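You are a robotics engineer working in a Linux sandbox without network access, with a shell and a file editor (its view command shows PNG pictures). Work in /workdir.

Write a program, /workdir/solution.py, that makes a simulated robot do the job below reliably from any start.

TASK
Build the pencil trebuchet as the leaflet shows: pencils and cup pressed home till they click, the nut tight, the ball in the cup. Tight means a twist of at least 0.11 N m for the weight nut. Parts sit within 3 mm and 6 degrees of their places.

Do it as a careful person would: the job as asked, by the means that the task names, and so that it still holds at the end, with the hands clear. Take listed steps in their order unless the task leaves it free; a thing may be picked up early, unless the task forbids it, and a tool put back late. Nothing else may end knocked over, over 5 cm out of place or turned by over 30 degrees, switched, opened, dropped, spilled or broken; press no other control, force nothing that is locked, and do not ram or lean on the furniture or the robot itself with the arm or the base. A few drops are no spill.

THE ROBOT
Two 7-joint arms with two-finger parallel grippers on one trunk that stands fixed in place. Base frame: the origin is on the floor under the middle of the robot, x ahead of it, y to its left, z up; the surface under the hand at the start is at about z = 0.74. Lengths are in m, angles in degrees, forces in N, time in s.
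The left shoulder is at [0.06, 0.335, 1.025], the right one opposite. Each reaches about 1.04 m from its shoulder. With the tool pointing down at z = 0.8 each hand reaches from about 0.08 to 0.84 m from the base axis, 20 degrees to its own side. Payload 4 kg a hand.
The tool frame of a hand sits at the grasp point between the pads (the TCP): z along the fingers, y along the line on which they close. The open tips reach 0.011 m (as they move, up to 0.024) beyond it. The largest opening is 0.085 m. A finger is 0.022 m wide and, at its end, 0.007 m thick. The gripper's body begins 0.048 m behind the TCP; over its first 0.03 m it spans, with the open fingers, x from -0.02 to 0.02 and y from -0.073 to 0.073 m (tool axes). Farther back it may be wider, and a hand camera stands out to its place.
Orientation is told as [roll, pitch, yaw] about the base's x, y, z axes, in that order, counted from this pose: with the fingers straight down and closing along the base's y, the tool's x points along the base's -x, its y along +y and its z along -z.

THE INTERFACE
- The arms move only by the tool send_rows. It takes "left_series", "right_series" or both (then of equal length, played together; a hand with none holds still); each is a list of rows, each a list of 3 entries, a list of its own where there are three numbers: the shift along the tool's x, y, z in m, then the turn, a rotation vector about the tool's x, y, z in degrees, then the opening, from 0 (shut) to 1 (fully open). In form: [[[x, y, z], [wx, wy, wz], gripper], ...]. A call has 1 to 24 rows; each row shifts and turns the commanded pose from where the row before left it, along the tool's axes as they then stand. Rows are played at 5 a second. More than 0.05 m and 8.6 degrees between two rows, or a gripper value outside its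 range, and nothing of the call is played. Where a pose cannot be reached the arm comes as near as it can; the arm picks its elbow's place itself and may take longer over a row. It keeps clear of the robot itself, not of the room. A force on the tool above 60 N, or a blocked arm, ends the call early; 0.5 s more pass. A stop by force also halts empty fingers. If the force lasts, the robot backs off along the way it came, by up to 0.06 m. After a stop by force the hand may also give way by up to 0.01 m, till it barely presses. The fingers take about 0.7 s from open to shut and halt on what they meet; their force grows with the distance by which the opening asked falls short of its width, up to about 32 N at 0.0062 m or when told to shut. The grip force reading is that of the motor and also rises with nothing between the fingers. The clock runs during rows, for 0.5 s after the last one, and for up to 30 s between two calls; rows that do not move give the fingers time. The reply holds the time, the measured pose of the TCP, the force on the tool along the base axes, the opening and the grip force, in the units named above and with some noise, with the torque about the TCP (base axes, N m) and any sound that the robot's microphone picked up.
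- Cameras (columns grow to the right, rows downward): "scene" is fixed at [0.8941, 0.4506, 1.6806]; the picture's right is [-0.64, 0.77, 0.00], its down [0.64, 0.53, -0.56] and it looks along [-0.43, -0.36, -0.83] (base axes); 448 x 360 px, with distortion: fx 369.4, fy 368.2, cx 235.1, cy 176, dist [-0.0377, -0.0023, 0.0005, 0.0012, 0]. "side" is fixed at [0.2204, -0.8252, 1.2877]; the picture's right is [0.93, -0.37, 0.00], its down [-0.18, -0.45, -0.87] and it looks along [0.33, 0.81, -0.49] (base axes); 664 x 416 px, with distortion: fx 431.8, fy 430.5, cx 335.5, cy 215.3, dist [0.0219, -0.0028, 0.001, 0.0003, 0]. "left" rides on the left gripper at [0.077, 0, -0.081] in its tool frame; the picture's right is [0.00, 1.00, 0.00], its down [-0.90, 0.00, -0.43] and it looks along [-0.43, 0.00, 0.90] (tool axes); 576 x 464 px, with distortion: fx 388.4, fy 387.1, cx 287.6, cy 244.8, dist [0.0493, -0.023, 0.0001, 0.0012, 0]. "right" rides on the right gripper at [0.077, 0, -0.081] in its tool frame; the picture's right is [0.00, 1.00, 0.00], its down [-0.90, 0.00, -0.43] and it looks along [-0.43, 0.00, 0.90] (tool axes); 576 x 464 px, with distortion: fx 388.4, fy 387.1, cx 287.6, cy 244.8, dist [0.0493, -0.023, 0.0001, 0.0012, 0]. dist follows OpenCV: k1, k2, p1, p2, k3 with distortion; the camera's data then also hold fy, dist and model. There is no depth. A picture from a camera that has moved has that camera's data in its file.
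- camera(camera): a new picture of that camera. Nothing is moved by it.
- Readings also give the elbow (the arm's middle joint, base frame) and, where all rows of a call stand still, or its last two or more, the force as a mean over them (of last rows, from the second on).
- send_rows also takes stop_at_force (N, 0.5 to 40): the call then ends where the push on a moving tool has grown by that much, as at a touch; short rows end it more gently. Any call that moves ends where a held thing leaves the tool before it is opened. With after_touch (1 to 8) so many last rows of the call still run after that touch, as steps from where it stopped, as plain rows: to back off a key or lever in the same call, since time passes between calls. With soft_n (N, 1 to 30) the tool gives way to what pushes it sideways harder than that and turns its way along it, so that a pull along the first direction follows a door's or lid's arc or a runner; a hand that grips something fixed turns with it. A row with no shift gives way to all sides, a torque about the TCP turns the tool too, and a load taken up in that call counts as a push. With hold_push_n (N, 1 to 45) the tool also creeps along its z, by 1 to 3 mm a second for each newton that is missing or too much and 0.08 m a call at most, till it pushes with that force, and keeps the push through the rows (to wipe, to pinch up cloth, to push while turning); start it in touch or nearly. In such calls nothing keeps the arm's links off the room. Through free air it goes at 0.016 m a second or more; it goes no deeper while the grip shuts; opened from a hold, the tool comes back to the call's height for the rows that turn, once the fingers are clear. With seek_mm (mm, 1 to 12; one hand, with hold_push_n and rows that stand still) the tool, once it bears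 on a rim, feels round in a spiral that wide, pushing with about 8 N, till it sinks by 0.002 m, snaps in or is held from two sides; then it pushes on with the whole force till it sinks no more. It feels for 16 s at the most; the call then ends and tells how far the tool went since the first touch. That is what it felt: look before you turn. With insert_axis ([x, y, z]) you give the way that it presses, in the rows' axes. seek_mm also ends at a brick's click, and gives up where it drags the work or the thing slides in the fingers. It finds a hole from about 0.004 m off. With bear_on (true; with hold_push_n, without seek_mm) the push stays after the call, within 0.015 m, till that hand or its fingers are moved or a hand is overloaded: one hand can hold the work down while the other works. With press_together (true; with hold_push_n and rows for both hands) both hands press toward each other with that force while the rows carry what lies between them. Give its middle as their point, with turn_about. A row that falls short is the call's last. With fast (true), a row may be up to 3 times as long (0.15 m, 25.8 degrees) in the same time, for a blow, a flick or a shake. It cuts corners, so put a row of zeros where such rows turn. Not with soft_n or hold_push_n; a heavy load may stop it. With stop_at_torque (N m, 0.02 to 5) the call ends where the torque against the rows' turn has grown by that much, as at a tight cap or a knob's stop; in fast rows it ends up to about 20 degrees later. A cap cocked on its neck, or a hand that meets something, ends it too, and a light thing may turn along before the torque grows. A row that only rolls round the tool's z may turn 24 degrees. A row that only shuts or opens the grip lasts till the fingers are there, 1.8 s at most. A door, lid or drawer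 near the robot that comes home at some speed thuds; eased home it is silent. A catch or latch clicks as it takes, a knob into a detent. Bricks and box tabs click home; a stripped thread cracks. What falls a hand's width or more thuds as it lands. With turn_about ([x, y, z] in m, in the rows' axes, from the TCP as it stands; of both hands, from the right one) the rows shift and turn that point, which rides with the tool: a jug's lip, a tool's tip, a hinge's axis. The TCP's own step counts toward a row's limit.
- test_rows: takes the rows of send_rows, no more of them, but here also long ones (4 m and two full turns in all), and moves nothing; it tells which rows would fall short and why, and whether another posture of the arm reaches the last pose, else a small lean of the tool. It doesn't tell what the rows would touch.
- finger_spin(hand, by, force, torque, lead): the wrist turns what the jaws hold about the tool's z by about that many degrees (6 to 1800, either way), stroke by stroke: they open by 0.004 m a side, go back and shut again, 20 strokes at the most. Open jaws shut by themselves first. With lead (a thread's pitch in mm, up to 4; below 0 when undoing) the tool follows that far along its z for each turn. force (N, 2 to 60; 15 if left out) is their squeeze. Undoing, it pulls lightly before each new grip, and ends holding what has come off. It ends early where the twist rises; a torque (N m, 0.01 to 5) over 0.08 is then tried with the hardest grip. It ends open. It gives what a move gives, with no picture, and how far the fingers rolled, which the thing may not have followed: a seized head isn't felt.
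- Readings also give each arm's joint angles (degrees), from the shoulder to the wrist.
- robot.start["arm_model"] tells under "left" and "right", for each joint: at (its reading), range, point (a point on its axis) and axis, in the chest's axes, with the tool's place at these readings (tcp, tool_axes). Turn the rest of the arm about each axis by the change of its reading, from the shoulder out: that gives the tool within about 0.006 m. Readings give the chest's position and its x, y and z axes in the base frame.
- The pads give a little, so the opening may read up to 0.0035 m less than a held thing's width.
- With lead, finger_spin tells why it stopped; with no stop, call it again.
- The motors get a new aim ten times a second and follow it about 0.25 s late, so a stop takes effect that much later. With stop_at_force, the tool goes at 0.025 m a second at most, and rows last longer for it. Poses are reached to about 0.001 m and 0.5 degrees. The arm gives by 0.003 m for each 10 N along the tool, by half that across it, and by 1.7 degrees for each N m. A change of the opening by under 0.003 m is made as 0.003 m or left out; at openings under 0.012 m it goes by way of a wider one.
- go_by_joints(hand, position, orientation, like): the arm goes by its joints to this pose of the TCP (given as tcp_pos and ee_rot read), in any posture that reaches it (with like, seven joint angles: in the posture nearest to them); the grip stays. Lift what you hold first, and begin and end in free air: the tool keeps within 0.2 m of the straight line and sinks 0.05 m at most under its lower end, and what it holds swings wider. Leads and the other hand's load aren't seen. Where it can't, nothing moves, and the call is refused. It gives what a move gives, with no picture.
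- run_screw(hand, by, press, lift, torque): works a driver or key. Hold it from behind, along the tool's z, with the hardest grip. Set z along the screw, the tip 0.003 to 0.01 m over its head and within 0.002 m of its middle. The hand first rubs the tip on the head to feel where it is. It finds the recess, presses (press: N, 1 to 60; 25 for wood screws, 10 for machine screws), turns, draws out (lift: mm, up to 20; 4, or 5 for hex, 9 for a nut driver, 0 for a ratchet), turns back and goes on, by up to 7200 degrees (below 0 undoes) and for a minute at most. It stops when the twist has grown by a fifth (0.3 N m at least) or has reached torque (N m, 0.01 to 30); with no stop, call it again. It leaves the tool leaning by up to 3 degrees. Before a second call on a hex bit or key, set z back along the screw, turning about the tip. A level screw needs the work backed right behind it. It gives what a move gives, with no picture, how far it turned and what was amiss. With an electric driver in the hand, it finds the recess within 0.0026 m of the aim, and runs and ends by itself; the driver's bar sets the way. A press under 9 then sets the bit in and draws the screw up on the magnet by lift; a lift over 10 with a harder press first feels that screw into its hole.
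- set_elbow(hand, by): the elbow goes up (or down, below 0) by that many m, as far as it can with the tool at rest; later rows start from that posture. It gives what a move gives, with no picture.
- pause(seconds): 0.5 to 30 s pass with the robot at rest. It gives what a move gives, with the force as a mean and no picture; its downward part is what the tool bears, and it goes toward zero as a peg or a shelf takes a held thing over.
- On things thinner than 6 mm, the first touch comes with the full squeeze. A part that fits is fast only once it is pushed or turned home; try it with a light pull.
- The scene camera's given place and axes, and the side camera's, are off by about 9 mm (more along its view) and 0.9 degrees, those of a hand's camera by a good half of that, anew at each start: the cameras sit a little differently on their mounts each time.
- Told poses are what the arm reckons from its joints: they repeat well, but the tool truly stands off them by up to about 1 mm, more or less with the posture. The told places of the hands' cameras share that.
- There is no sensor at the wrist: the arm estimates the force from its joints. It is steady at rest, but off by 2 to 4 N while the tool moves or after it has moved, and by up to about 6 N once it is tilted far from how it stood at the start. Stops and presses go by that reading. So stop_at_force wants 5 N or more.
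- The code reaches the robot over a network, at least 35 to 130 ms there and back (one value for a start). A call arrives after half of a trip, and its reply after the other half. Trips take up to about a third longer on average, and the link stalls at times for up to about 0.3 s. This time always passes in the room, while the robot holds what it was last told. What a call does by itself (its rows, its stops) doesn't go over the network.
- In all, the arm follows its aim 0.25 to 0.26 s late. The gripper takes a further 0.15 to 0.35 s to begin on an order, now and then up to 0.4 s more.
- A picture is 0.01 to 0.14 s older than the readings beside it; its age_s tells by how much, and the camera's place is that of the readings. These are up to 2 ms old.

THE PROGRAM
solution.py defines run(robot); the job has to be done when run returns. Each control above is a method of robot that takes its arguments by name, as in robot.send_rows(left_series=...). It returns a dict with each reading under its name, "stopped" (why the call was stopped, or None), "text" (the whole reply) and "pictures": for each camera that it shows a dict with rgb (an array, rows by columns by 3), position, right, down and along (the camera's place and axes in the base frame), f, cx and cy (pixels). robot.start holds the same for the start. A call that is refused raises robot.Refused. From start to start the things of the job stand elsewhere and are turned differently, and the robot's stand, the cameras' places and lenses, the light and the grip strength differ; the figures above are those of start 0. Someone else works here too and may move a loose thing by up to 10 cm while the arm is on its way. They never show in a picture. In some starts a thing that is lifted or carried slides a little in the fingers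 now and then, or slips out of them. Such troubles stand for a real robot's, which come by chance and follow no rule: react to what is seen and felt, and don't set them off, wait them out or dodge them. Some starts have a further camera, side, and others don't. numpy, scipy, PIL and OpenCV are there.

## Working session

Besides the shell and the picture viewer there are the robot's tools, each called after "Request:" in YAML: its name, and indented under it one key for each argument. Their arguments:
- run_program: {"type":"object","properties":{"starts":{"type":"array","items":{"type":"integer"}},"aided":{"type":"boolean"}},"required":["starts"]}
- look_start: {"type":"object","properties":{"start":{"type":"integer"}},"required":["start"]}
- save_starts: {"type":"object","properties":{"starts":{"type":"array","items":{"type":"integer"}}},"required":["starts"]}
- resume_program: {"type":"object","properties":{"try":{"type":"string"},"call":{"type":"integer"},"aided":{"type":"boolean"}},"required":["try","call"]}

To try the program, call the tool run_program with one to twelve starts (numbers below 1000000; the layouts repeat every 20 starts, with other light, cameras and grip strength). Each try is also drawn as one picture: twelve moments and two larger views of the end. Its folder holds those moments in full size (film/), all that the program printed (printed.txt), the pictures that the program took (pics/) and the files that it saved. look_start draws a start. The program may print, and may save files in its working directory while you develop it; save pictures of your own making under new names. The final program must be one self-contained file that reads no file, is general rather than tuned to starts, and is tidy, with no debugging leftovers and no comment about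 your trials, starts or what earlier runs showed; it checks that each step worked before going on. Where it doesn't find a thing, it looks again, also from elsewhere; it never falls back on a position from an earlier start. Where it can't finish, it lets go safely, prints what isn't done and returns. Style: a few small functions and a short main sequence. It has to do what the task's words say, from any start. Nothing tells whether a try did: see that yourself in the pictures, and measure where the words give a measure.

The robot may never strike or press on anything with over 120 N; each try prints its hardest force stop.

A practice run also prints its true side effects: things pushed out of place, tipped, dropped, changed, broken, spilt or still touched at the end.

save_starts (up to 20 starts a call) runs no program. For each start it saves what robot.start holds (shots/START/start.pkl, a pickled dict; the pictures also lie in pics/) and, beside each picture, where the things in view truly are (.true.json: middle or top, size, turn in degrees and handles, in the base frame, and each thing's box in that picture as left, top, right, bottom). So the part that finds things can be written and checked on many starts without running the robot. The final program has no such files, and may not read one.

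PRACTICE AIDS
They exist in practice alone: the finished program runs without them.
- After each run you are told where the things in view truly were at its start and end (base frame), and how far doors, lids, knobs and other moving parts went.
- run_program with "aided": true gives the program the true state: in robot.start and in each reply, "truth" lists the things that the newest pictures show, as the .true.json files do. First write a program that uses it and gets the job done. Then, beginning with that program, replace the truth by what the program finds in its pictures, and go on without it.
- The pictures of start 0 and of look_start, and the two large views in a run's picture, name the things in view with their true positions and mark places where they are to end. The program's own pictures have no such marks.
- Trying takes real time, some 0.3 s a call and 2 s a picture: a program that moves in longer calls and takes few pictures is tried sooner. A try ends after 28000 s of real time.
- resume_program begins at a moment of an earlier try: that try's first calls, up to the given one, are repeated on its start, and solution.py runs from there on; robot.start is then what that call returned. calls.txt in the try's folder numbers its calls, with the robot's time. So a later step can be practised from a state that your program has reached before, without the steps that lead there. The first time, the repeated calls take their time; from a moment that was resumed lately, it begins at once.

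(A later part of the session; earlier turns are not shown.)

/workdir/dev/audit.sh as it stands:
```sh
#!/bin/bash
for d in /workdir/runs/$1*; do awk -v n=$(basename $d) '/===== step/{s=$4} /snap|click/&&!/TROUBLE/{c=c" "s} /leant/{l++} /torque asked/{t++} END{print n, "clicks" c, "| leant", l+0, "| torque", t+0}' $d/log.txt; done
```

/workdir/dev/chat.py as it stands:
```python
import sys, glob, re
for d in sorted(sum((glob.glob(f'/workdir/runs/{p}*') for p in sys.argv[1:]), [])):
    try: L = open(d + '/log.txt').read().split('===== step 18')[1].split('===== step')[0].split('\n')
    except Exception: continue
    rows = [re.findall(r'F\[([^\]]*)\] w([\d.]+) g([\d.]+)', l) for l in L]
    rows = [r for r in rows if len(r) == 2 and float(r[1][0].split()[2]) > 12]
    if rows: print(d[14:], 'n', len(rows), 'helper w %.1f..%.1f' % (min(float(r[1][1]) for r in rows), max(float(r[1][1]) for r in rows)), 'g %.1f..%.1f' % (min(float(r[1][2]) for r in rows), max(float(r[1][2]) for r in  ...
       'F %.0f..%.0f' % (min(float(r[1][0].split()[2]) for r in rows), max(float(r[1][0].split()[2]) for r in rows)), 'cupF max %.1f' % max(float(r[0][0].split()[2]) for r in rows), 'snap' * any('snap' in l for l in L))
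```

Request:
run_program:
  starts: [70003,70108,70209,70311,70412,70516,70618,70719,70801,70913,71015,71107]

```text
start 70003: the program ran to its end; ended at 1739 s after 1054 calls; force stops 0; side effects: none; picture: runs/065_start70003/film.png
truly, at the start (base frame, m): trebuchet base middle [0.565, -0.028, 0.751], turned -90.0 degrees; pencil grip middle [0.534, 0.344, 0.766], turned 19.0 degrees; pencil grip middle [0.698, 0.305, 0.748], turned -92.0 degrees; pencil grip middle [0.42, 0.403, 0.757], turned -165.0 degrees; pencil grip middle [0.418, 0.136, 0.766], turned -5.0 degrees; cross brace middle [0.516, 0.264, 0.762], turned 3.0 degrees; bearing block middle [0.796, 0.284, 0.759], turned -123.0 degrees; cross brace middle [0.461, 0.261, 0.762], turned 3.0 degrees; bearing block middle [0.437, 0.068, 0.759], turned -165.0 degrees; red prop middle [0.66, -0.373, 0.835], turned -90.0 degrees; throwing arm middle [0.546, -0.243, 0.79], turned 0.0 degrees; steel weight middle [0.741, -0.345, 0.744], turned 180.0 degrees; steel weight middle [0.425, -0.055, 0.744], turned -177.0 degrees; steel weight middle [0.587, -0.294, 0.753], turned -179.0 degrees; cork ball middle [0.792, -0.43, 0.751], turned -144.0 degrees; green pencil middle [0.64, 0.319, 0.838], turned -87.0 degrees
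truly, at the end (base frame, m): trebuchet base middle [0.565, -0.028, 0.751], turned -90.0 degrees; pencil grip middle [0.607, -0.004, 0.779], turned -15.0 degrees; pencil grip middle [0.607, -0.052, 0.779], turned 138.0 degrees; pencil grip middle [0.524, -0.052, 0.779], turned 180.0 degrees; pencil grip middle [0.523, -0.004, 0.779], turned -5.0 degrees; cross brace middle [0.565, -0.004, 0.801], turned 91.0 degrees; bearing block middle [0.523, -0.027, 0.923], turned -91.0 degrees; cross brace middle [0.564, -0.052, 0.801], turned 90.0 degrees; bearing block middle [0.608, -0.028, 0.923], turned -90.0 degrees; red prop middle [0.565, -0.097, 0.841], turned -63.0 degrees; throwing arm middle [0.565, 0.006, 0.956], turned -90.0 degrees; steel weight middle [0.565, -0.098, 0.955], turned -160.0 degrees; steel weight middle [0.564, -0.098, 0.964], turned 169.0 degrees; steel weight middle [0.565, -0.098, 0.946], turned -160.0 degrees; cork ball middle [0.567, 0.122, 0.955], turned -99.0 degrees; green pencil middle [0.607, -0.052, 0.834], turned -120.0 degrees
While trying to fit the cup: a part slipped in the fingers.
The trebuchet is built.
step 21 calls 1054 t 1738.9 cpu 147

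start 70108: the program ran to its end; ended at 1679 s after 955 calls; force stops 0; side effects: none; picture: runs/065_start70108/film.png
truly, at the start (base frame, m): trebuchet base middle [0.515, -0.021, 0.751], turned -87.0 degrees; pencil grip middle [0.545, 0.292, 0.766], turned 14.0 degrees; pencil grip middle [0.41, 0.101, 0.757], turned -106.0 degrees; pencil grip middle [0.641, -0.098, 0.757], turned -149.0 degrees; pencil grip middle [0.396, -0.079, 0.757], turned -51.0 degrees; cross brace middle [0.488, 0.278, 0.762], turned 0.0 degrees; bearing block middle [0.778, 0.213, 0.759], turned 3.0 degrees; cross brace middle [0.433, 0.278, 0.762], turned 0.0 degrees; bearing block middle [0.349, 0.058, 0.759], turned -87.0 degrees; red prop middle [0.61, -0.373, 0.835], turned -90.0 degrees; throwing arm middle [0.496, -0.243, 0.79], turned 0.0 degrees; steel weight middle [0.681, -0.17, 0.744], turned -91.0 degrees; steel weight middle [0.655, -0.239, 0.752], turned -120.0 degrees; steel weight middle [0.763, -0.318, 0.744], turned 33.0 degrees; cork ball middle [0.388, -0.141, 0.751], turned 124.0 degrees; green pencil middle [0.615, 0.326, 0.838], turned -90.0 degrees
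truly, at the end (base frame, m): trebuchet base middle [0.515, -0.021, 0.751], turned -87.0 degrees; pencil grip middle [0.474, -0.047, 0.779], turned -50.0 degrees; pencil grip middle [0.558, -0.043, 0.779], turned -81.0 degrees; pencil grip middle [0.472, 0.001, 0.779], turned -168.0 degrees; pencil grip middle [0.556, 0.005, 0.779], turned -52.0 degrees; cross brace middle [0.516, -0.046, 0.801], turned 93.0 degrees; bearing block middle [0.473, -0.024, 0.923], turned 93.0 degrees; cross brace middle [0.514, 0.002, 0.801], turned 93.0 degrees; bearing block middle [0.556, -0.019, 0.923], turned -87.0 degrees; red prop middle [0.519, -0.091, 0.841], turned -58.0 degrees; throwing arm middle [0.513, 0.013, 0.955], turned -87.0 degrees; steel weight middle [0.519, -0.091, 0.946], turned -80.0 degrees; steel weight middle [0.519, -0.091, 0.964], turned -109.0 degrees; steel weight middle [0.519, -0.091, 0.955], turned 59.0 degrees; cork ball middle [0.507, 0.128, 0.955], turned 164.0 degrees; green pencil middle [0.558, -0.043, 0.834], turned -132.0 degrees
The trebuchet is built.
step 21 calls 955 t 1678.8 cpu 143

start 70209: the program ran to its end; ended at 1811 s after 1075 calls; force stops 0; side effects: none; picture: runs/065_start70209/film.png
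truly, at the start (base frame, m): trebuchet base middle [0.42, -0.067, 0.751], turned -89.0 degrees; pencil grip middle [0.274, 0.193, 0.766], turned 147.0 degrees; pencil grip middle [0.58, 0.206, 0.757], turned -86.0 degrees; pencil grip middle [0.558, 0.058, 0.757], turned 117.0 degrees; pencil grip middle [0.355, 0.354, 0.757], turned 4.0 degrees; cross brace middle [0.388, 0.228, 0.762], turned 0.0 degrees; bearing block middle [0.528, 0.336, 0.759], turned -174.0 degrees; cross brace middle [0.333, 0.228, 0.762], turned 0.0 degrees; bearing block middle [0.254, -0.151, 0.759], turned 99.0 degrees; red prop middle [0.5, -0.418, 0.835], turned -93.0 degrees; throwing arm middle [0.393, -0.282, 0.79], turned -3.0 degrees; steel weight middle [0.57, -0.129, 0.744], turned 8.0 degrees; steel weight middle [0.304, -0.285, 0.753], turned 87.0 degrees; steel weight middle [0.519, -0.534, 0.744], turned 16.0 degrees; cork ball middle [0.445, -0.372, 0.76], turned 7.0 degrees; green pencil middle [0.515, 0.276, 0.838], turned -90.0 degrees
truly, at the end (base frame, m): trebuchet base middle [0.42, -0.067, 0.751], turned -89.0 degrees; pencil grip middle [0.463, -0.09, 0.779], turned 80.0 degrees; pencil grip middle [0.462, -0.042, 0.779], turned -66.0 degrees; pencil grip middle [0.377, -0.044, 0.779], turned 80.0 degrees; pencil grip middle [0.378, -0.092, 0.779], turned -42.0 degrees; cross brace middle [0.421, -0.091, 0.801], turned 91.0 degrees; bearing block middle [0.462, -0.066, 0.923], turned 92.0 degrees; cross brace middle [0.419, -0.042, 0.801], turned 91.0 degrees; bearing block middle [0.378, -0.068, 0.923], turned 92.0 degrees; red prop middle [0.422, -0.137, 0.841], turned -60.0 degrees; throwing arm middle [0.419, -0.032, 0.955], turned -89.0 degrees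; steel weight middle [0.422, -0.136, 0.946], turned 13.0 degrees; steel weight middle [0.421, -0.136, 0.964], turned 102.0 degrees; steel weight middle [0.421, -0.137, 0.955], turned 67.0 degrees; cork ball middle [0.417, 0.083, 0.955], turned 69.0 degrees; green pencil middle [0.462, -0.09, 0.834], turned -134.0 degrees
While trying to fit the grip: a part slipped in the fingers.
While trying to fit the weight: the left arm has no way to where it should go.
While trying to fit the weight: the weight cannot be reached.
While trying to fit the weight: a part slipped in the fingers.
While trying to fit the weight: a part slipped in the fingers.
The trebuchet is built.
step 21 calls 1075 t 1810.8 cpu 155

start 70311: the program ran to its end; ended at 1622 s after 962 calls; force stops 0; side effects: none; picture: runs/065_start70311/film.png
truly, at the start (base frame, m): trebuchet base middle [0.53, -0.007, 0.751], turned -89.0 degrees; pencil grip middle [0.59, 0.148, 0.766], turned -9.0 degrees; pencil grip middle [0.403, 0.007, 0.757], turned 6.0 degrees; pencil grip middle [0.675, 0.169, 0.748], turned -99.0 degrees; pencil grip middle [0.644, 0.244, 0.766], turned 22.0 degrees; cross brace middle [0.488, 0.278, 0.762], turned 0.0 degrees; bearing block middle [0.397, 0.061, 0.759], turned -4.0 degrees; cross brace middle [0.433, 0.278, 0.762], turned 0.0 degrees; bearing block middle [0.377, -0.091, 0.759], turned 120.0 degrees; red prop middle [0.598, -0.382, 0.835], turned -90.0 degrees; throwing arm middle [0.484, -0.252, 0.79], turned 0.0 degrees; steel weight middle [0.434, -0.213, 0.753], turned 44.0 degrees; steel weight middle [0.745, -0.428, 0.744], turned 54.0 degrees; steel weight middle [0.369, -0.245, 0.753], turned 27.0 degrees; cork ball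 middle [0.483, -0.471, 0.751], turned 142.0 degrees; green pencil middle [0.615, 0.326, 0.838], turned -90.0 degrees
truly, at the end (base frame, m): trebuchet base middle [0.53, -0.007, 0.751], turned -89.0 degrees; pencil grip middle [0.489, -0.032, 0.779], turned 10.0 degrees; pencil grip middle [0.488, 0.016, 0.779], turned -9.0 degrees; pencil grip middle [0.573, -0.029, 0.779], turned 128.0 degrees; pencil grip middle [0.571, 0.018, 0.779], turned -5.0 degrees; cross brace middle [0.531, -0.031, 0.801], turned 91.0 degrees; bearing block middle [0.488, -0.007, 0.923], turned -88.0 degrees; cross brace middle [0.529, 0.018, 0.801], turned 91.0 degrees; bearing block middle [0.573, -0.005, 0.923], turned 92.0 degrees; red prop middle [0.533, -0.076, 0.841], turned -59.0 degrees; throwing arm middle [0.53, 0.028, 0.955], turned -89.0 degrees; steel weight middle [0.532, -0.076, 0.946], turned 55.0 degrees; steel weight middle [0.531, -0.076, 0.955], turned 95.0 degrees; steel weight middle [0.532, -0.076, 0.964], turned 43.0 degrees; cork ball middle [0.529, 0.143, 0.955], turned 117.0 degrees; green pencil middle [0.573, -0.03, 0.834], turned -119.0 degrees
The trebuchet is built.
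step 21 calls 962 t 1622.3 cpu 142

start 70412: the program ran to its end; ended at 1713 s after 993 calls; force stops 0; side effects: none; picture: runs/065_start70412/film.png
truly, at the start (base frame, m): trebuchet base middle [0.501, -0.065, 0.751], turned -85.0 degrees; pencil grip middle [0.583, 0.235, 0.766], turned 178.0 degrees; pencil grip middle [0.339, 0.055, 0.757], turned -145.0 degrees; pencil grip middle [0.468, 0.339, 0.757], turned 58.0 degrees; pencil grip middle [0.785, 0.167, 0.757], turned -166.0 degrees; cross brace middle [0.488, 0.228, 0.762], turned 0.0 degrees; bearing block middle [0.532, 0.374, 0.759], turned 124.0 degrees; cross brace middle [0.433, 0.228, 0.762], turned 0.0 degrees; bearing block middle [0.345, -0.021, 0.759], turned 112.0 degrees; red prop middle [0.615, -0.423, 0.835], turned -92.0 degrees; throwing arm middle [0.505, -0.29, 0.79], turned -2.0 degrees; steel weight middle [0.654, -0.3, 0.753], turned 179.0 degrees; steel weight middle [0.627, -0.237, 0.751], turned 139.0 degrees; steel weight middle [0.347, -0.107, 0.744], turned 65.0 degrees; cork ball middle [0.32, -0.464, 0.751], turned -57.0 degrees; green pencil middle [0.615, 0.276, 0.838], turned -90.0 degrees
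truly, at the end (base frame, m): trebuchet base middle [0.501, -0.065, 0.751], turned -85.0 degrees; pencil grip middle [0.457, -0.045, 0.779], turned 159.0 degrees; pencil grip middle [0.541, -0.037, 0.779], turned -148.0 degrees; pencil grip middle [0.462, -0.092, 0.779], turned -2.0 degrees; pencil grip middle [0.546, -0.085, 0.779], turned 164.0 degrees; cross brace middle [0.504, -0.089, 0.801], turned 95.0 degrees; bearing block middle [0.459, -0.069, 0.923], turned 96.0 degrees; cross brace middle [0.499, -0.041, 0.801], turned 96.0 degrees; bearing block middle [0.543, -0.061, 0.923], turned 96.0 degrees; red prop middle [0.508, -0.135, 0.841], turned -56.0 degrees; throwing arm middle [0.498, -0.031, 0.955], turned -83.0 degrees; steel weight middle [0.51, -0.134, 0.946], turned -154.0 degrees; steel weight middle [0.51, -0.134, 0.955], turned 129.0 degrees; steel weight middle [0.51, -0.134, 0.964], turned 53.0 degrees; cork ball middle [0.486, 0.084, 0.955], turned 160.0 degrees; green pencil middle [0.545, -0.085, 0.834], turned -129.0 degrees
The trebuchet is built.
step 21 calls 993 t 1713.0 cpu 144

start 70516: the program ran to its end; ended at 1788 s after 1033 calls; force stops 0; side effects: none; picture: runs/065_start70516/film.png
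truly, at the start (base frame, m): trebuchet base middle [0.533, 0.075, 0.751], turned -94.0 degrees; pencil grip middle [0.521, 0.22, 0.755], turned -112.0 degrees; pencil grip middle [0.701, 0.438, 0.757], turned -57.0 degrees; pencil grip middle [0.413, 0.179, 0.757], turned -160.0 degrees; pencil grip middle [0.334, 0.338, 0.757], turned 71.0 degrees; cross brace middle [0.488, 0.378, 0.762], turned 0.0 degrees; bearing block middle [0.677, 0.273, 0.759], turned -97.0 degrees; cross brace middle [0.433, 0.378, 0.762], turned 0.0 degrees; bearing block middle [0.663, 0.196, 0.759], turned 154.0 degrees; red prop middle [0.61, -0.273, 0.835], turned -90.0 degrees; throwing arm middle [0.496, -0.143, 0.79], turned 0.0 degrees; steel weight middle [0.369, 0.055, 0.744], turned -72.0 degrees; steel weight middle [0.331, -0.097, 0.744], turned 14.0 degrees; steel weight middle [0.456, -0.186, 0.753], turned 85.0 degrees; cork ball middle [0.384, -0.237, 0.76], turned -38.0 degrees; green pencil middle [0.615, 0.426, 0.838], turned -90.0 degrees
truly, at the end (base frame, m): trebuchet base middle [0.534, 0.075, 0.751], turned -94.0 degrees; pencil grip middle [0.574, 0.048, 0.779], turned 51.0 degrees; pencil grip middle [0.493, 0.102, 0.779], turned -132.0 degrees; pencil grip middle [0.578, 0.096, 0.779], turned -157.0 degrees; pencil grip middle [0.49, 0.053, 0.779], turned 5.0 degrees; cross brace middle [0.532, 0.051, 0.801], turned 86.0 degrees; bearing block middle [0.491, 0.078, 0.923], turned -94.0 degrees; cross brace middle [0.535, 0.099, 0.801], turned 86.0 degrees; bearing block middle [0.576, 0.073, 0.923], turned 86.0 degrees; red prop middle [0.529, 0.005, 0.841], turned -65.0 degrees; throwing arm middle [0.536, 0.11, 0.956], turned -94.0 degrees; steel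 weight middle [0.529, 0.006, 0.964], turned -81.0 degrees; steel weight middle [0.529, 0.006, 0.955], turned 38.0 degrees; steel weight middle [0.529, 0.006, 0.946], turned 102.0 degrees; cork ball middle [0.542, 0.225, 0.955], turned -105.0 degrees; green pencil middle [0.574, 0.048, 0.834], turned -123.0 degrees
The trebuchet is built.
step 21 calls 1033 t 1788.2 cpu 152

start 70618: the program ran to its end; ended at 1641 s after 941 calls; force stops 0; side effects: none; picture: runs/065_start70618/film.png
truly, at the start (base frame, m): trebuchet base middle [0.522, -0.011, 0.751], turned -89.0 degrees; pencil grip middle [0.528, 0.343, 0.766], turned -179.0 degrees; pencil grip middle [0.425, 0.005, 0.757], turned 170.0 degrees; pencil grip middle [0.623, -0.01, 0.757], turned -9.0 degrees; pencil grip middle [0.352, 0.239, 0.766], turned 154.0 degrees; cross brace middle [0.488, 0.278, 0.762], turned 0.0 degrees; bearing block middle [0.641, 0.423, 0.759], turned 166.0 degrees; cross brace middle [0.433, 0.278, 0.762], turned 0.0 degrees; bearing block middle [0.378, 0.357, 0.768], turned 127.0 degrees; red prop middle [0.618, -0.36, 0.835], turned -85.0 degrees; throwing arm middle [0.494, -0.24, 0.79], turned 5.0 degrees; steel weight middle [0.674, -0.387, 0.749], turned 96.0 degrees; steel weight middle [0.489, -0.413, 0.753], turned 96.0 degrees; steel weight middle [0.632, -0.167, 0.75], turned -67.0 degrees; cork ball middle [0.343, -0.473, 0.751], turned -118.0 degrees; green pencil middle [0.615, 0.326, 0.838], turned -90.0 degrees
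truly, at the end (base frame, m): trebuchet base middle [0.522, -0.011, 0.751], turned -89.0 degrees; pencil grip middle [0.479, 0.012, 0.779], turned 96.0 degrees; pencil grip middle [0.481, -0.036, 0.779], turned 156.0 degrees; pencil grip middle [0.565, -0.034, 0.779], turned -41.0 degrees; pencil grip middle [0.565, 0.014, 0.779], turned 159.0 degrees; cross brace middle [0.523, -0.035, 0.801], turned 90.0 degrees; bearing block middle [0.564, -0.01, 0.923], turned 92.0 degrees; cross brace middle [0.522, 0.013, 0.801], turned 91.0 degrees; bearing block middle [0.48, -0.012, 0.923], turned 91.0 degrees; red prop middle [0.524, -0.081, 0.841], turned -60.0 degrees; throwing arm middle [0.522, 0.023, 0.955], turned -88.0 degrees; steel weight middle [0.525, -0.081, 0.946], turned 127.0 degrees; steel weight middle [0.525, -0.081, 0.964], turned 167.0 degrees; steel weight middle [0.525, -0.081, 0.955], turned -37.0 degrees; cork ball middle [0.52, 0.139, 0.955], turned 4.0 degrees; green pencil middle [0.565, -0.034, 0.834], turned -119.0 degrees
While trying to fit the weight: the weight is not where it was.
The trebuchet is built.
step 21 calls 941 t 1641.0 cpu 140

start 70719: the program ran to its end; ended at 1891 s after 1103 calls; force stops 0; side effects: none; picture: runs/065_start70719/film.png
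truly, at the start (base frame, m): trebuchet base middle [0.454, 0.023, 0.751], turned -80.0 degrees; pencil grip middle [0.318, 0.383, 0.766], turned 75.0 degrees; pencil grip middle [0.335, 0.32, 0.766], turned 70.0 degrees; pencil grip middle [0.28, 0.127, 0.757], turned 54.0 degrees; pencil grip middle [0.747, 0.281, 0.757], turned 39.0 degrees; cross brace middle [0.438, 0.328, 0.762], turned 0.0 degrees; bearing block middle [0.32, 0.004, 0.759], turned -97.0 degrees; cross brace middle [0.383, 0.328, 0.762], turned 0.0 degrees; bearing block middle [0.486, 0.445, 0.749], turned -175.0 degrees; red prop middle [0.56, -0.323, 0.835], turned -90.0 degrees; throwing arm middle [0.446, -0.193, 0.79], turned 0.0 degrees; steel weight middle [0.294, -0.278, 0.751], turned -139.0 degrees; steel weight middle [0.504, -0.157, 0.753], turned 51.0 degrees; steel weight middle [0.536, -0.457, 0.744], turned -87.0 degrees; cork ball middle [0.639, -0.237, 0.751], turned 25.0 degrees; green pencil middle [0.565, 0.376, 0.838], turned -90.0 degrees
truly, at the end (base frame, m): trebuchet base middle [0.454, 0.023, 0.751], turned -80.0 degrees; pencil grip middle [0.5, 0.007, 0.779], turned 13.0 degrees; pencil grip middle [0.491, 0.054, 0.779], turned 47.0 degrees; pencil grip middle [0.409, 0.039, 0.779], turned 82.0 degrees; cross brace middle [0.458, -0.001, 0.801], turned 100.0 degrees; bearing block middle [0.495, 0.031, 0.923], turned -79.0 degrees; cross brace middle [0.449, 0.047, 0.801], turned 100.0 degrees; bearing block middle [0.413, 0.015, 0.923], turned 101.0 degrees; red prop middle [0.467, -0.046, 0.841], turned -48.0 degrees; throwing arm middle [0.447, 0.056, 0.956], turned -79.0 degrees; steel weight middle [0.467, -0.046, 0.964], turned 146.0 degrees;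 steel weight middle [0.466, -0.046, 0.946], turned 59.0 degrees; steel weight middle [0.467, -0.046, 0.955], turned -32.0 degrees; cork ball middle [0.427, 0.17, 0.955], turned 75.0 degrees; green pencil middle [0.499, 0.007, 0.834], turned -125.0 degrees; green pencil middle [0.417, -0.008, 0.834], turned -140.0 degrees
While trying to fit the nut: a part slipped in the fingers.
The trebuchet is built.
step 21 calls 1103 t 1891.2 cpu 183

start 70801: the program ran to its end; ended at 1776 s after 986 calls; force stops 0; side effects: none; picture: runs/065_start70801/film.png
truly, at the start (base frame, m): trebuchet base middle [0.493, -0.014, 0.751], turned -90.0 degrees; pencil grip middle [0.609, 0.286, 0.748], turned 91.0 degrees; pencil grip middle [0.598, 0.114, 0.757], turned 41.0 degrees; pencil grip middle [0.525, 0.22, 0.766], turned -115.0 degrees; pencil grip middle [0.308, -0.055, 0.757], turned -62.0 degrees; cross brace middle [0.425, 0.302, 0.762], turned 1.0 degrees; bearing block middle [0.37, 0.069, 0.759], turned -39.0 degrees; cross brace middle [0.37, 0.301, 0.762], turned 1.0 degrees; bearing block middle [0.329, 0.396, 0.766], turned 73.0 degrees; red prop middle [0.56, -0.373, 0.835], turned -90.0 degrees; throwing arm middle [0.446, -0.243, 0.79], turned 0.0 degrees; steel weight middle [0.412, -0.207, 0.753], turned -123.0 degrees; steel weight middle [0.337, -0.468, 0.744], turned 100.0 degrees; steel weight middle [0.582, -0.468, 0.744], turned -12.0 degrees; cork ball middle [0.368, -0.143, 0.751], turned 58.0 degrees; green pencil middle [0.551, 0.351, 0.838], turned -89.0 degrees
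truly, at the end (base frame, m): trebuchet base middle [0.493, -0.014, 0.751], turned -91.0 degrees; pencil grip middle [0.534, -0.038, 0.779], turned 31.0 degrees; pencil grip middle [0.451, 0.01, 0.779], turned 51.0 degrees; pencil grip middle [0.451, -0.038, 0.779], turned -157.0 degrees; pencil grip middle [0.535, 0.01, 0.779], turned -6.0 degrees; cross brace middle [0.493, -0.037, 0.801], turned 89.0 degrees; bearing block middle [0.535, -0.013, 0.923], turned -90.0 degrees; cross brace middle [0.493, 0.011, 0.801], turned 90.0 degrees; bearing block middle [0.451, -0.014, 0.923], turned -90.0 degrees; red prop middle [0.493, -0.083, 0.841], turned -62.0 degrees; throwing arm middle [0.494, 0.021, 0.956], turned -90.0 degrees; steel weight middle [0.494, -0.083, 0.955], turned -112.0 degrees; steel weight middle [0.494, -0.083, 0.964], turned 155.0 degrees; steel weight middle [0.494, -0.083, 0.946], turned 29.0 degrees; cork ball middle [0.493, 0.136, 0.955], turned 90.0 degrees; green pencil middle [0.534, -0.038, 0.834], turned -136.0 degrees
While trying to fit the grip: the left arm has no way to where it should go.
The trebuchet is built.
step 21 calls 986 t 1775.7 cpu 157

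start 70913: the program ran to its end; ended at 1801 s after 1054 calls; force stops 0; side effects: none; picture: runs/065_start70913/film.png
truly, at the start (base frame, m): trebuchet base middle [0.507, 0.09, 0.751], turned -88.0 degrees; pencil grip middle [0.637, 0.158, 0.757], turned 44.0 degrees; pencil grip middle [0.414, 0.253, 0.766], turned -95.0 degrees; pencil grip middle [0.404, 0.291, 0.766], turned 156.0 degrees; pencil grip middle [0.469, 0.293, 0.766], turned -46.0 degrees; cross brace middle [0.488, 0.378, 0.762], turned 0.0 degrees; bearing block middle [0.366, 0.191, 0.759], turned 143.0 degrees; cross brace middle [0.433, 0.378, 0.762], turned 0.0 degrees; bearing block middle [0.385, 0.01, 0.759], turned -86.0 degrees; red prop middle [0.61, -0.273, 0.835], turned -90.0 degrees; throwing arm middle [0.496, -0.143, 0.79], turned 0.0 degrees; steel weight middle [0.632, 0.099, 0.744], turned 122.0 degrees; steel weight middle [0.449, -0.335, 0.744], turned -5.0 degrees; steel weight middle [0.495, -0.426, 0.744], turned 172.0 degrees; cork ball middle [0.719, -0.25, 0.751], turned -137.0 degrees; green pencil middle [0.615, 0.426, 0.838], turned -90.0 degrees
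truly, at the end (base frame, m): trebuchet base middle [0.507, 0.09, 0.751], turned -88.0 degrees; pencil grip middle [0.548, 0.115, 0.779], turned 38.0 degrees; pencil grip middle [0.466, 0.064, 0.779], turned -122.0 degrees; pencil grip middle [0.549, 0.067, 0.779], turned 172.0 degrees; pencil grip middle [0.464, 0.112, 0.779], turned -66.0 degrees; cross brace middle [0.507, 0.065, 0.801], turned 91.0 degrees; bearing block middle [0.464, 0.089, 0.923], turned 92.0 degrees; cross brace middle [0.506, 0.114, 0.801], turned 92.0 degrees; bearing block middle [0.549, 0.091, 0.923], turned -88.0 degrees; red prop middle [0.509, 0.02, 0.841], turned -61.0 degrees; throwing arm middle [0.506, 0.124, 0.956], turned -89.0 degrees; steel weight middle [0.509, 0.02, 0.964], turned 117.0 degrees; steel weight middle [0.509, 0.02, 0.946], turned 35.0 degrees; steel weight middle [0.509, 0.02, 0.955], turned -135.0 degrees; cork ball middle [0.505, 0.239, 0.955], turned -88.0 degrees; green pencil middle [0.549, 0.067, 0.834], turned -134.0 degrees
While trying to fit the weight: a part slipped in the fingers.
While trying to fit the weight: a part slipped in the fingers.
The trebuchet is built.
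step 21 calls 1054 t 1801.0 cpu 144

start 71015: the program ran to its end; ended at 1688 s after 996 calls; force stops 0; side effects: none; picture: runs/065_start71015/film.png
truly, at the start (base frame, m): trebuchet base middle [0.465, 0.022, 0.751], turned -90.0 degrees; pencil grip middle [0.638, 0.207, 0.757], turned -143.0 degrees; pencil grip middle [0.377, 0.49, 0.757], turned 127.0 degrees; pencil grip middle [0.319, 0.161, 0.757], turned 74.0 degrees; pencil grip middle [0.576, -0.012, 0.757], turned 40.0 degrees; cross brace middle [0.438, 0.328, 0.762], turned 0.0 degrees; bearing block middle [0.46, 0.199, 0.768], turned 100.0 degrees; cross brace middle [0.383, 0.328, 0.762], turned 0.0 degrees; bearing block middle [0.312, -0.003, 0.759], turned 169.0 degrees; red prop middle [0.56, -0.318, 0.835], turned -89.0 degrees; throwing arm middle [0.445, -0.189, 0.79], turned 1.0 degrees; steel weight middle [0.33, -0.06, 0.744], turned 32.0 degrees; steel weight middle [0.572, -0.458, 0.744], turned 13.0 degrees; steel weight middle [0.294, -0.313, 0.751], turned -99.0 degrees; cork ball middle [0.34, -0.392, 0.751], turned -100.0 degrees; green pencil middle [0.565, 0.376, 0.838], turned -90.0 degrees
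truly, at the end (base frame, m): trebuchet base middle [0.465, 0.022, 0.751], turned -90.0 degrees; pencil grip middle [0.508, 0.046, 0.779], turned -157.0 degrees; pencil grip middle [0.423, -0.002, 0.779], turned 66.0 degrees; pencil grip middle [0.507, -0.002, 0.779], turned 118.0 degrees; pencil grip middle [0.424, 0.046, 0.779], turned 34.0 degrees; cross brace middle [0.465, -0.001, 0.801], turned 90.0 degrees; bearing block middle [0.507, 0.023, 0.923], turned 91.0 degrees; cross brace middle [0.466, 0.046, 0.801], turned 90.0 degrees; bearing block middle [0.423, 0.022, 0.923], turned 91.0 degrees; red prop middle [0.466, -0.048, 0.841], turned -60.0 degrees; throwing arm middle [0.464, 0.057, 0.955], turned -89.0 degrees; steel weight middle [0.466, -0.048, 0.955], turned 47.0 degrees; steel weight middle [0.466, -0.048, 0.946], turned 55.0 degrees; steel weight middle [0.465, -0.048, 0.964], turned 171.0 degrees; cork ball middle [0.462, 0.172, 0.955], turned 109.0 degrees; green pencil middle [0.507, -0.002, 0.834], turned -135.0 degrees
The trebuchet is built.
step 21 calls 996 t 1687.7 cpu 149

start 71107: the program ran to its end; ended at 1655 s after 956 calls; force stops 0; side effects: none; picture: runs/065_start71107/film.png
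truly, at the start (base frame, m): trebuchet base middle [0.565, 0.022, 0.751], turned -90.0 degrees; pencil grip middle [0.723, 0.118, 0.757], turned -47.0 degrees; pencil grip middle [0.679, 0.079, 0.757], turned -142.0 degrees; pencil grip middle [0.629, 0.34, 0.766], turned -153.0 degrees; pencil grip middle [0.692, 0.234, 0.766], turned 13.0 degrees; cross brace middle [0.538, 0.328, 0.762], turned 0.0 degrees; bearing block middle [0.408, 0.283, 0.768], turned 119.0 degrees; cross brace middle [0.483, 0.328, 0.762], turned 0.0 degrees; bearing block middle [0.527, 0.459, 0.759], turned -55.0 degrees; red prop middle [0.66, -0.323, 0.835], turned -90.0 degrees; throwing arm middle [0.546, -0.193, 0.79], turned 0.0 degrees; steel weight middle [0.702, -0.022, 0.744], turned 65.0 degrees; steel weight middle [0.406, -0.443, 0.744], turned -133.0 degrees; steel weight middle [0.405, -0.018, 0.744], turned -78.0 degrees; cork ball middle [0.586, -0.33, 0.76], turned -130.0 degrees; green pencil middle [0.665, 0.376, 0.838], turned -90.0 degrees
truly, at the end (base frame, m): trebuchet base middle [0.565, 0.022, 0.751], turned -90.0 degrees; pencil grip middle [0.523, -0.002, 0.779], turned -68.0 degrees; pencil grip middle [0.607, 0.046, 0.779], turned -131.0 degrees; pencil grip middle [0.523, 0.046, 0.779], turned 180.0 degrees; pencil grip middle [0.607, -0.002, 0.779], turned 32.0 degrees; cross brace middle [0.565, 0.047, 0.801], turned 90.0 degrees; bearing block middle [0.523, 0.022, 0.923], turned 90.0 degrees; cross brace middle [0.565, -0.002, 0.801], turned 90.0 degrees; bearing block middle [0.606, 0.022, 0.923], turned -90.0 degrees; red prop middle [0.566, -0.047, 0.841], turned -60.0 degrees; throwing arm middle [0.565, 0.057, 0.956], turned -90.0 degrees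; steel weight middle [0.565, -0.047, 0.955], turned 83.0 degrees; steel weight middle [0.565, -0.047, 0.964], turned -88.0 degrees; steel weight middle [0.564, -0.048, 0.946], turned -91.0 degrees; cork ball middle [0.563, 0.173, 0.955], turned -44.0 degrees; green pencil middle [0.607, -0.002, 0.834], turned -120.0 degrees
The trebuchet is built.
step 21 calls 956 t 1655.3 cpu 134
```

```bash
cd /workdir/dev; ./audit.sh 065; python3 chat.py 065
```

```text
065_start70003 clicks 0 1 2 3 18 | leant 0 | torque 2
065_start70108 clicks 0 1 2 3 18 | leant 0 | torque 2
065_start70209 clicks 0 1 2 3 18 | leant 0 | torque 2
065_start70311 clicks 0 1 2 3 18 | leant 0 | torque 2
065_start70412 clicks 0 1 2 3 18 | leant 0 | torque 2
065_start70516 clicks 0 1 2 3 18 | leant 0 | torque 2
065_start70618 clicks 0 1 2 3 18 | leant 0 | torque 2
065_start70719 clicks 0 1 2 3 18 | leant 0 | torque 2
065_start70801 clicks 0 1 2 3 18 | leant 0 | torque 2
065_start70913 clicks 0 1 2 3 18 | leant 0 | torque 2
065_start71015 clicks 0 1 2 3 18 | leant 0 | torque 2
065_start71107 clicks 0 1 2 3 18 | leant 0 | torque 2
065_start70003 n 15 helper w 24.8..24.8 g 36.2..37.3 F 19..21 cupF max 11.8 snap
065_start70108 n 13 helper w 25.2..25.2 g 28.3..29.2 F 22..26 cupF max 8.5 snap
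065_start70209 n 13 helper w 25.2..25.5 g 31.5..32.3 F 22..27 cupF max 6.2 snap
065_start70311 n 13 helper w 24.8..24.8 g 23.3..24.3 F 20..23 cupF max 9.5 snap
065_start70412 n 15 helper w 24.8..24.8 g 37.9..39.2 F 19..24 cupF max 5.7 snap
065_start70516 n 14 helper w 25.0..25.0 g 29.5..30.7 F 19..22 cupF max 5.5 snap
065_start70618 n 14 helper w 25.6..25.6 g 42.3..43.2 F 19..23 cupF max 7.7 snap
065_start70719 n 16 helper w 25.3..25.6 g 28.0..29.2 F 24..26 cupF max 7.2 snap
065_start70801 n 11 helper w 24.9..25.3 g 29.3..30.6 F 20..28 cupF max 4.4 snap
065_start70913 n 15 helper w 26.0..26.0 g 41.5..42.5 F 15..23 cupF max 10.3 snap
065_start71015 n 13 helper w 24.8..24.8 g 23.0..24.4 F 23..27 cupF max 8.9 snap
065_start71107 n 15 helper w 25.5..25.5 g 38.4..39.4 F 16..22 cupF max 6.7 snap
```

```bash
cd /workdir/dev; ls; cat lg.sh; ./lg.sh 065_start70412 20 | cut -c1-260 | head -80
```

```text
a_tmp.py
a_tmp2.py
audit.py
audit.sh
cal0.pkl
chat.py
common.py
core1.py
e1.py
e2.py
e3.py
e4.py
e5.py
e6.py
e_arm.py
e_blk.py
e_cup.py
e_hold.py
e_nut.py
ed.py
final_059.py
fix.pkl
hook.py
lg.sh
lib0.py
mk.py
mont.py
off.py
sheet2.py
survey0.py
t1.py
t10.py
t11.py
t2.py
t3.py
t4.py
t5.py
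t6.py
t7.py
t8.py
t9.py
t_arm.py
t_arm2.py
t_arm3.py
t_arm4.py
t_b.py
t_cal.py
t_d2.py
t_d3.py
t_det.py
t_dim.py
t_edge.py
t_f.py
t_fing.py
t_fix.py
t_flip.py
t_follow.py
t_h.py
t_ik.py
t_kin.py
t_lean.py
t_m.py
t_n.py
t_p.py
t_plan.py
t_rank.py
t_reach.py
t_slips.py
t_st.py
t_sv.py
t_w.py
tr.sh
vis1.py
#!/bin/bash
# lg.sh run [from-step] : compact log
awk -v s="===== step ${2:-0} " 'index($0,s){p=1} p' /workdir/runs/$1*/log.txt | grep -v -E "loose|^ " | sed -E 's/ q\[[^]]*\]//; s/stopped in row ([0-9]+) \([a-z]+ hand\): /STOP\1 /' | cut -c1-${W:-260} | grep -v -E "${HIDE:-\] send [lr][0-9]+ \[.*\| $}"
[973] ===== step 20 centre the arm cpu 143
[977] locate 0977_r block 2 merit 0.73 at [501.3 -64.9 923.3] d [-1.3 -0.1 0.2] rot [0. 0. 0.] 
[977] locate 0977_r arm 1 merit 0.64 at [499. -30.9 956.8] d [1.4 0.3 -0.1] rot [0. 0. 0.5] 
[981] send r9 force=8 [503.6 -86.6 951.6] r[0. 0.1 -83.8] F[0.3 0. 2.2] w25.2 g0.1 | 
[991] locate 0991_r block 2 merit 0.74 at [501. -65. 923.3] d [-0.3 -0.1 0. ] rot [0. 0. -0.1] 
[991] locate 0991_r arm 1 merit 0.63 at [497.7 -31.2 956.8] d [0.3 0.1 -0.2] rot [0. 0. 0.4] 
[991] ===== step 21 clear the hands cpu 144
```

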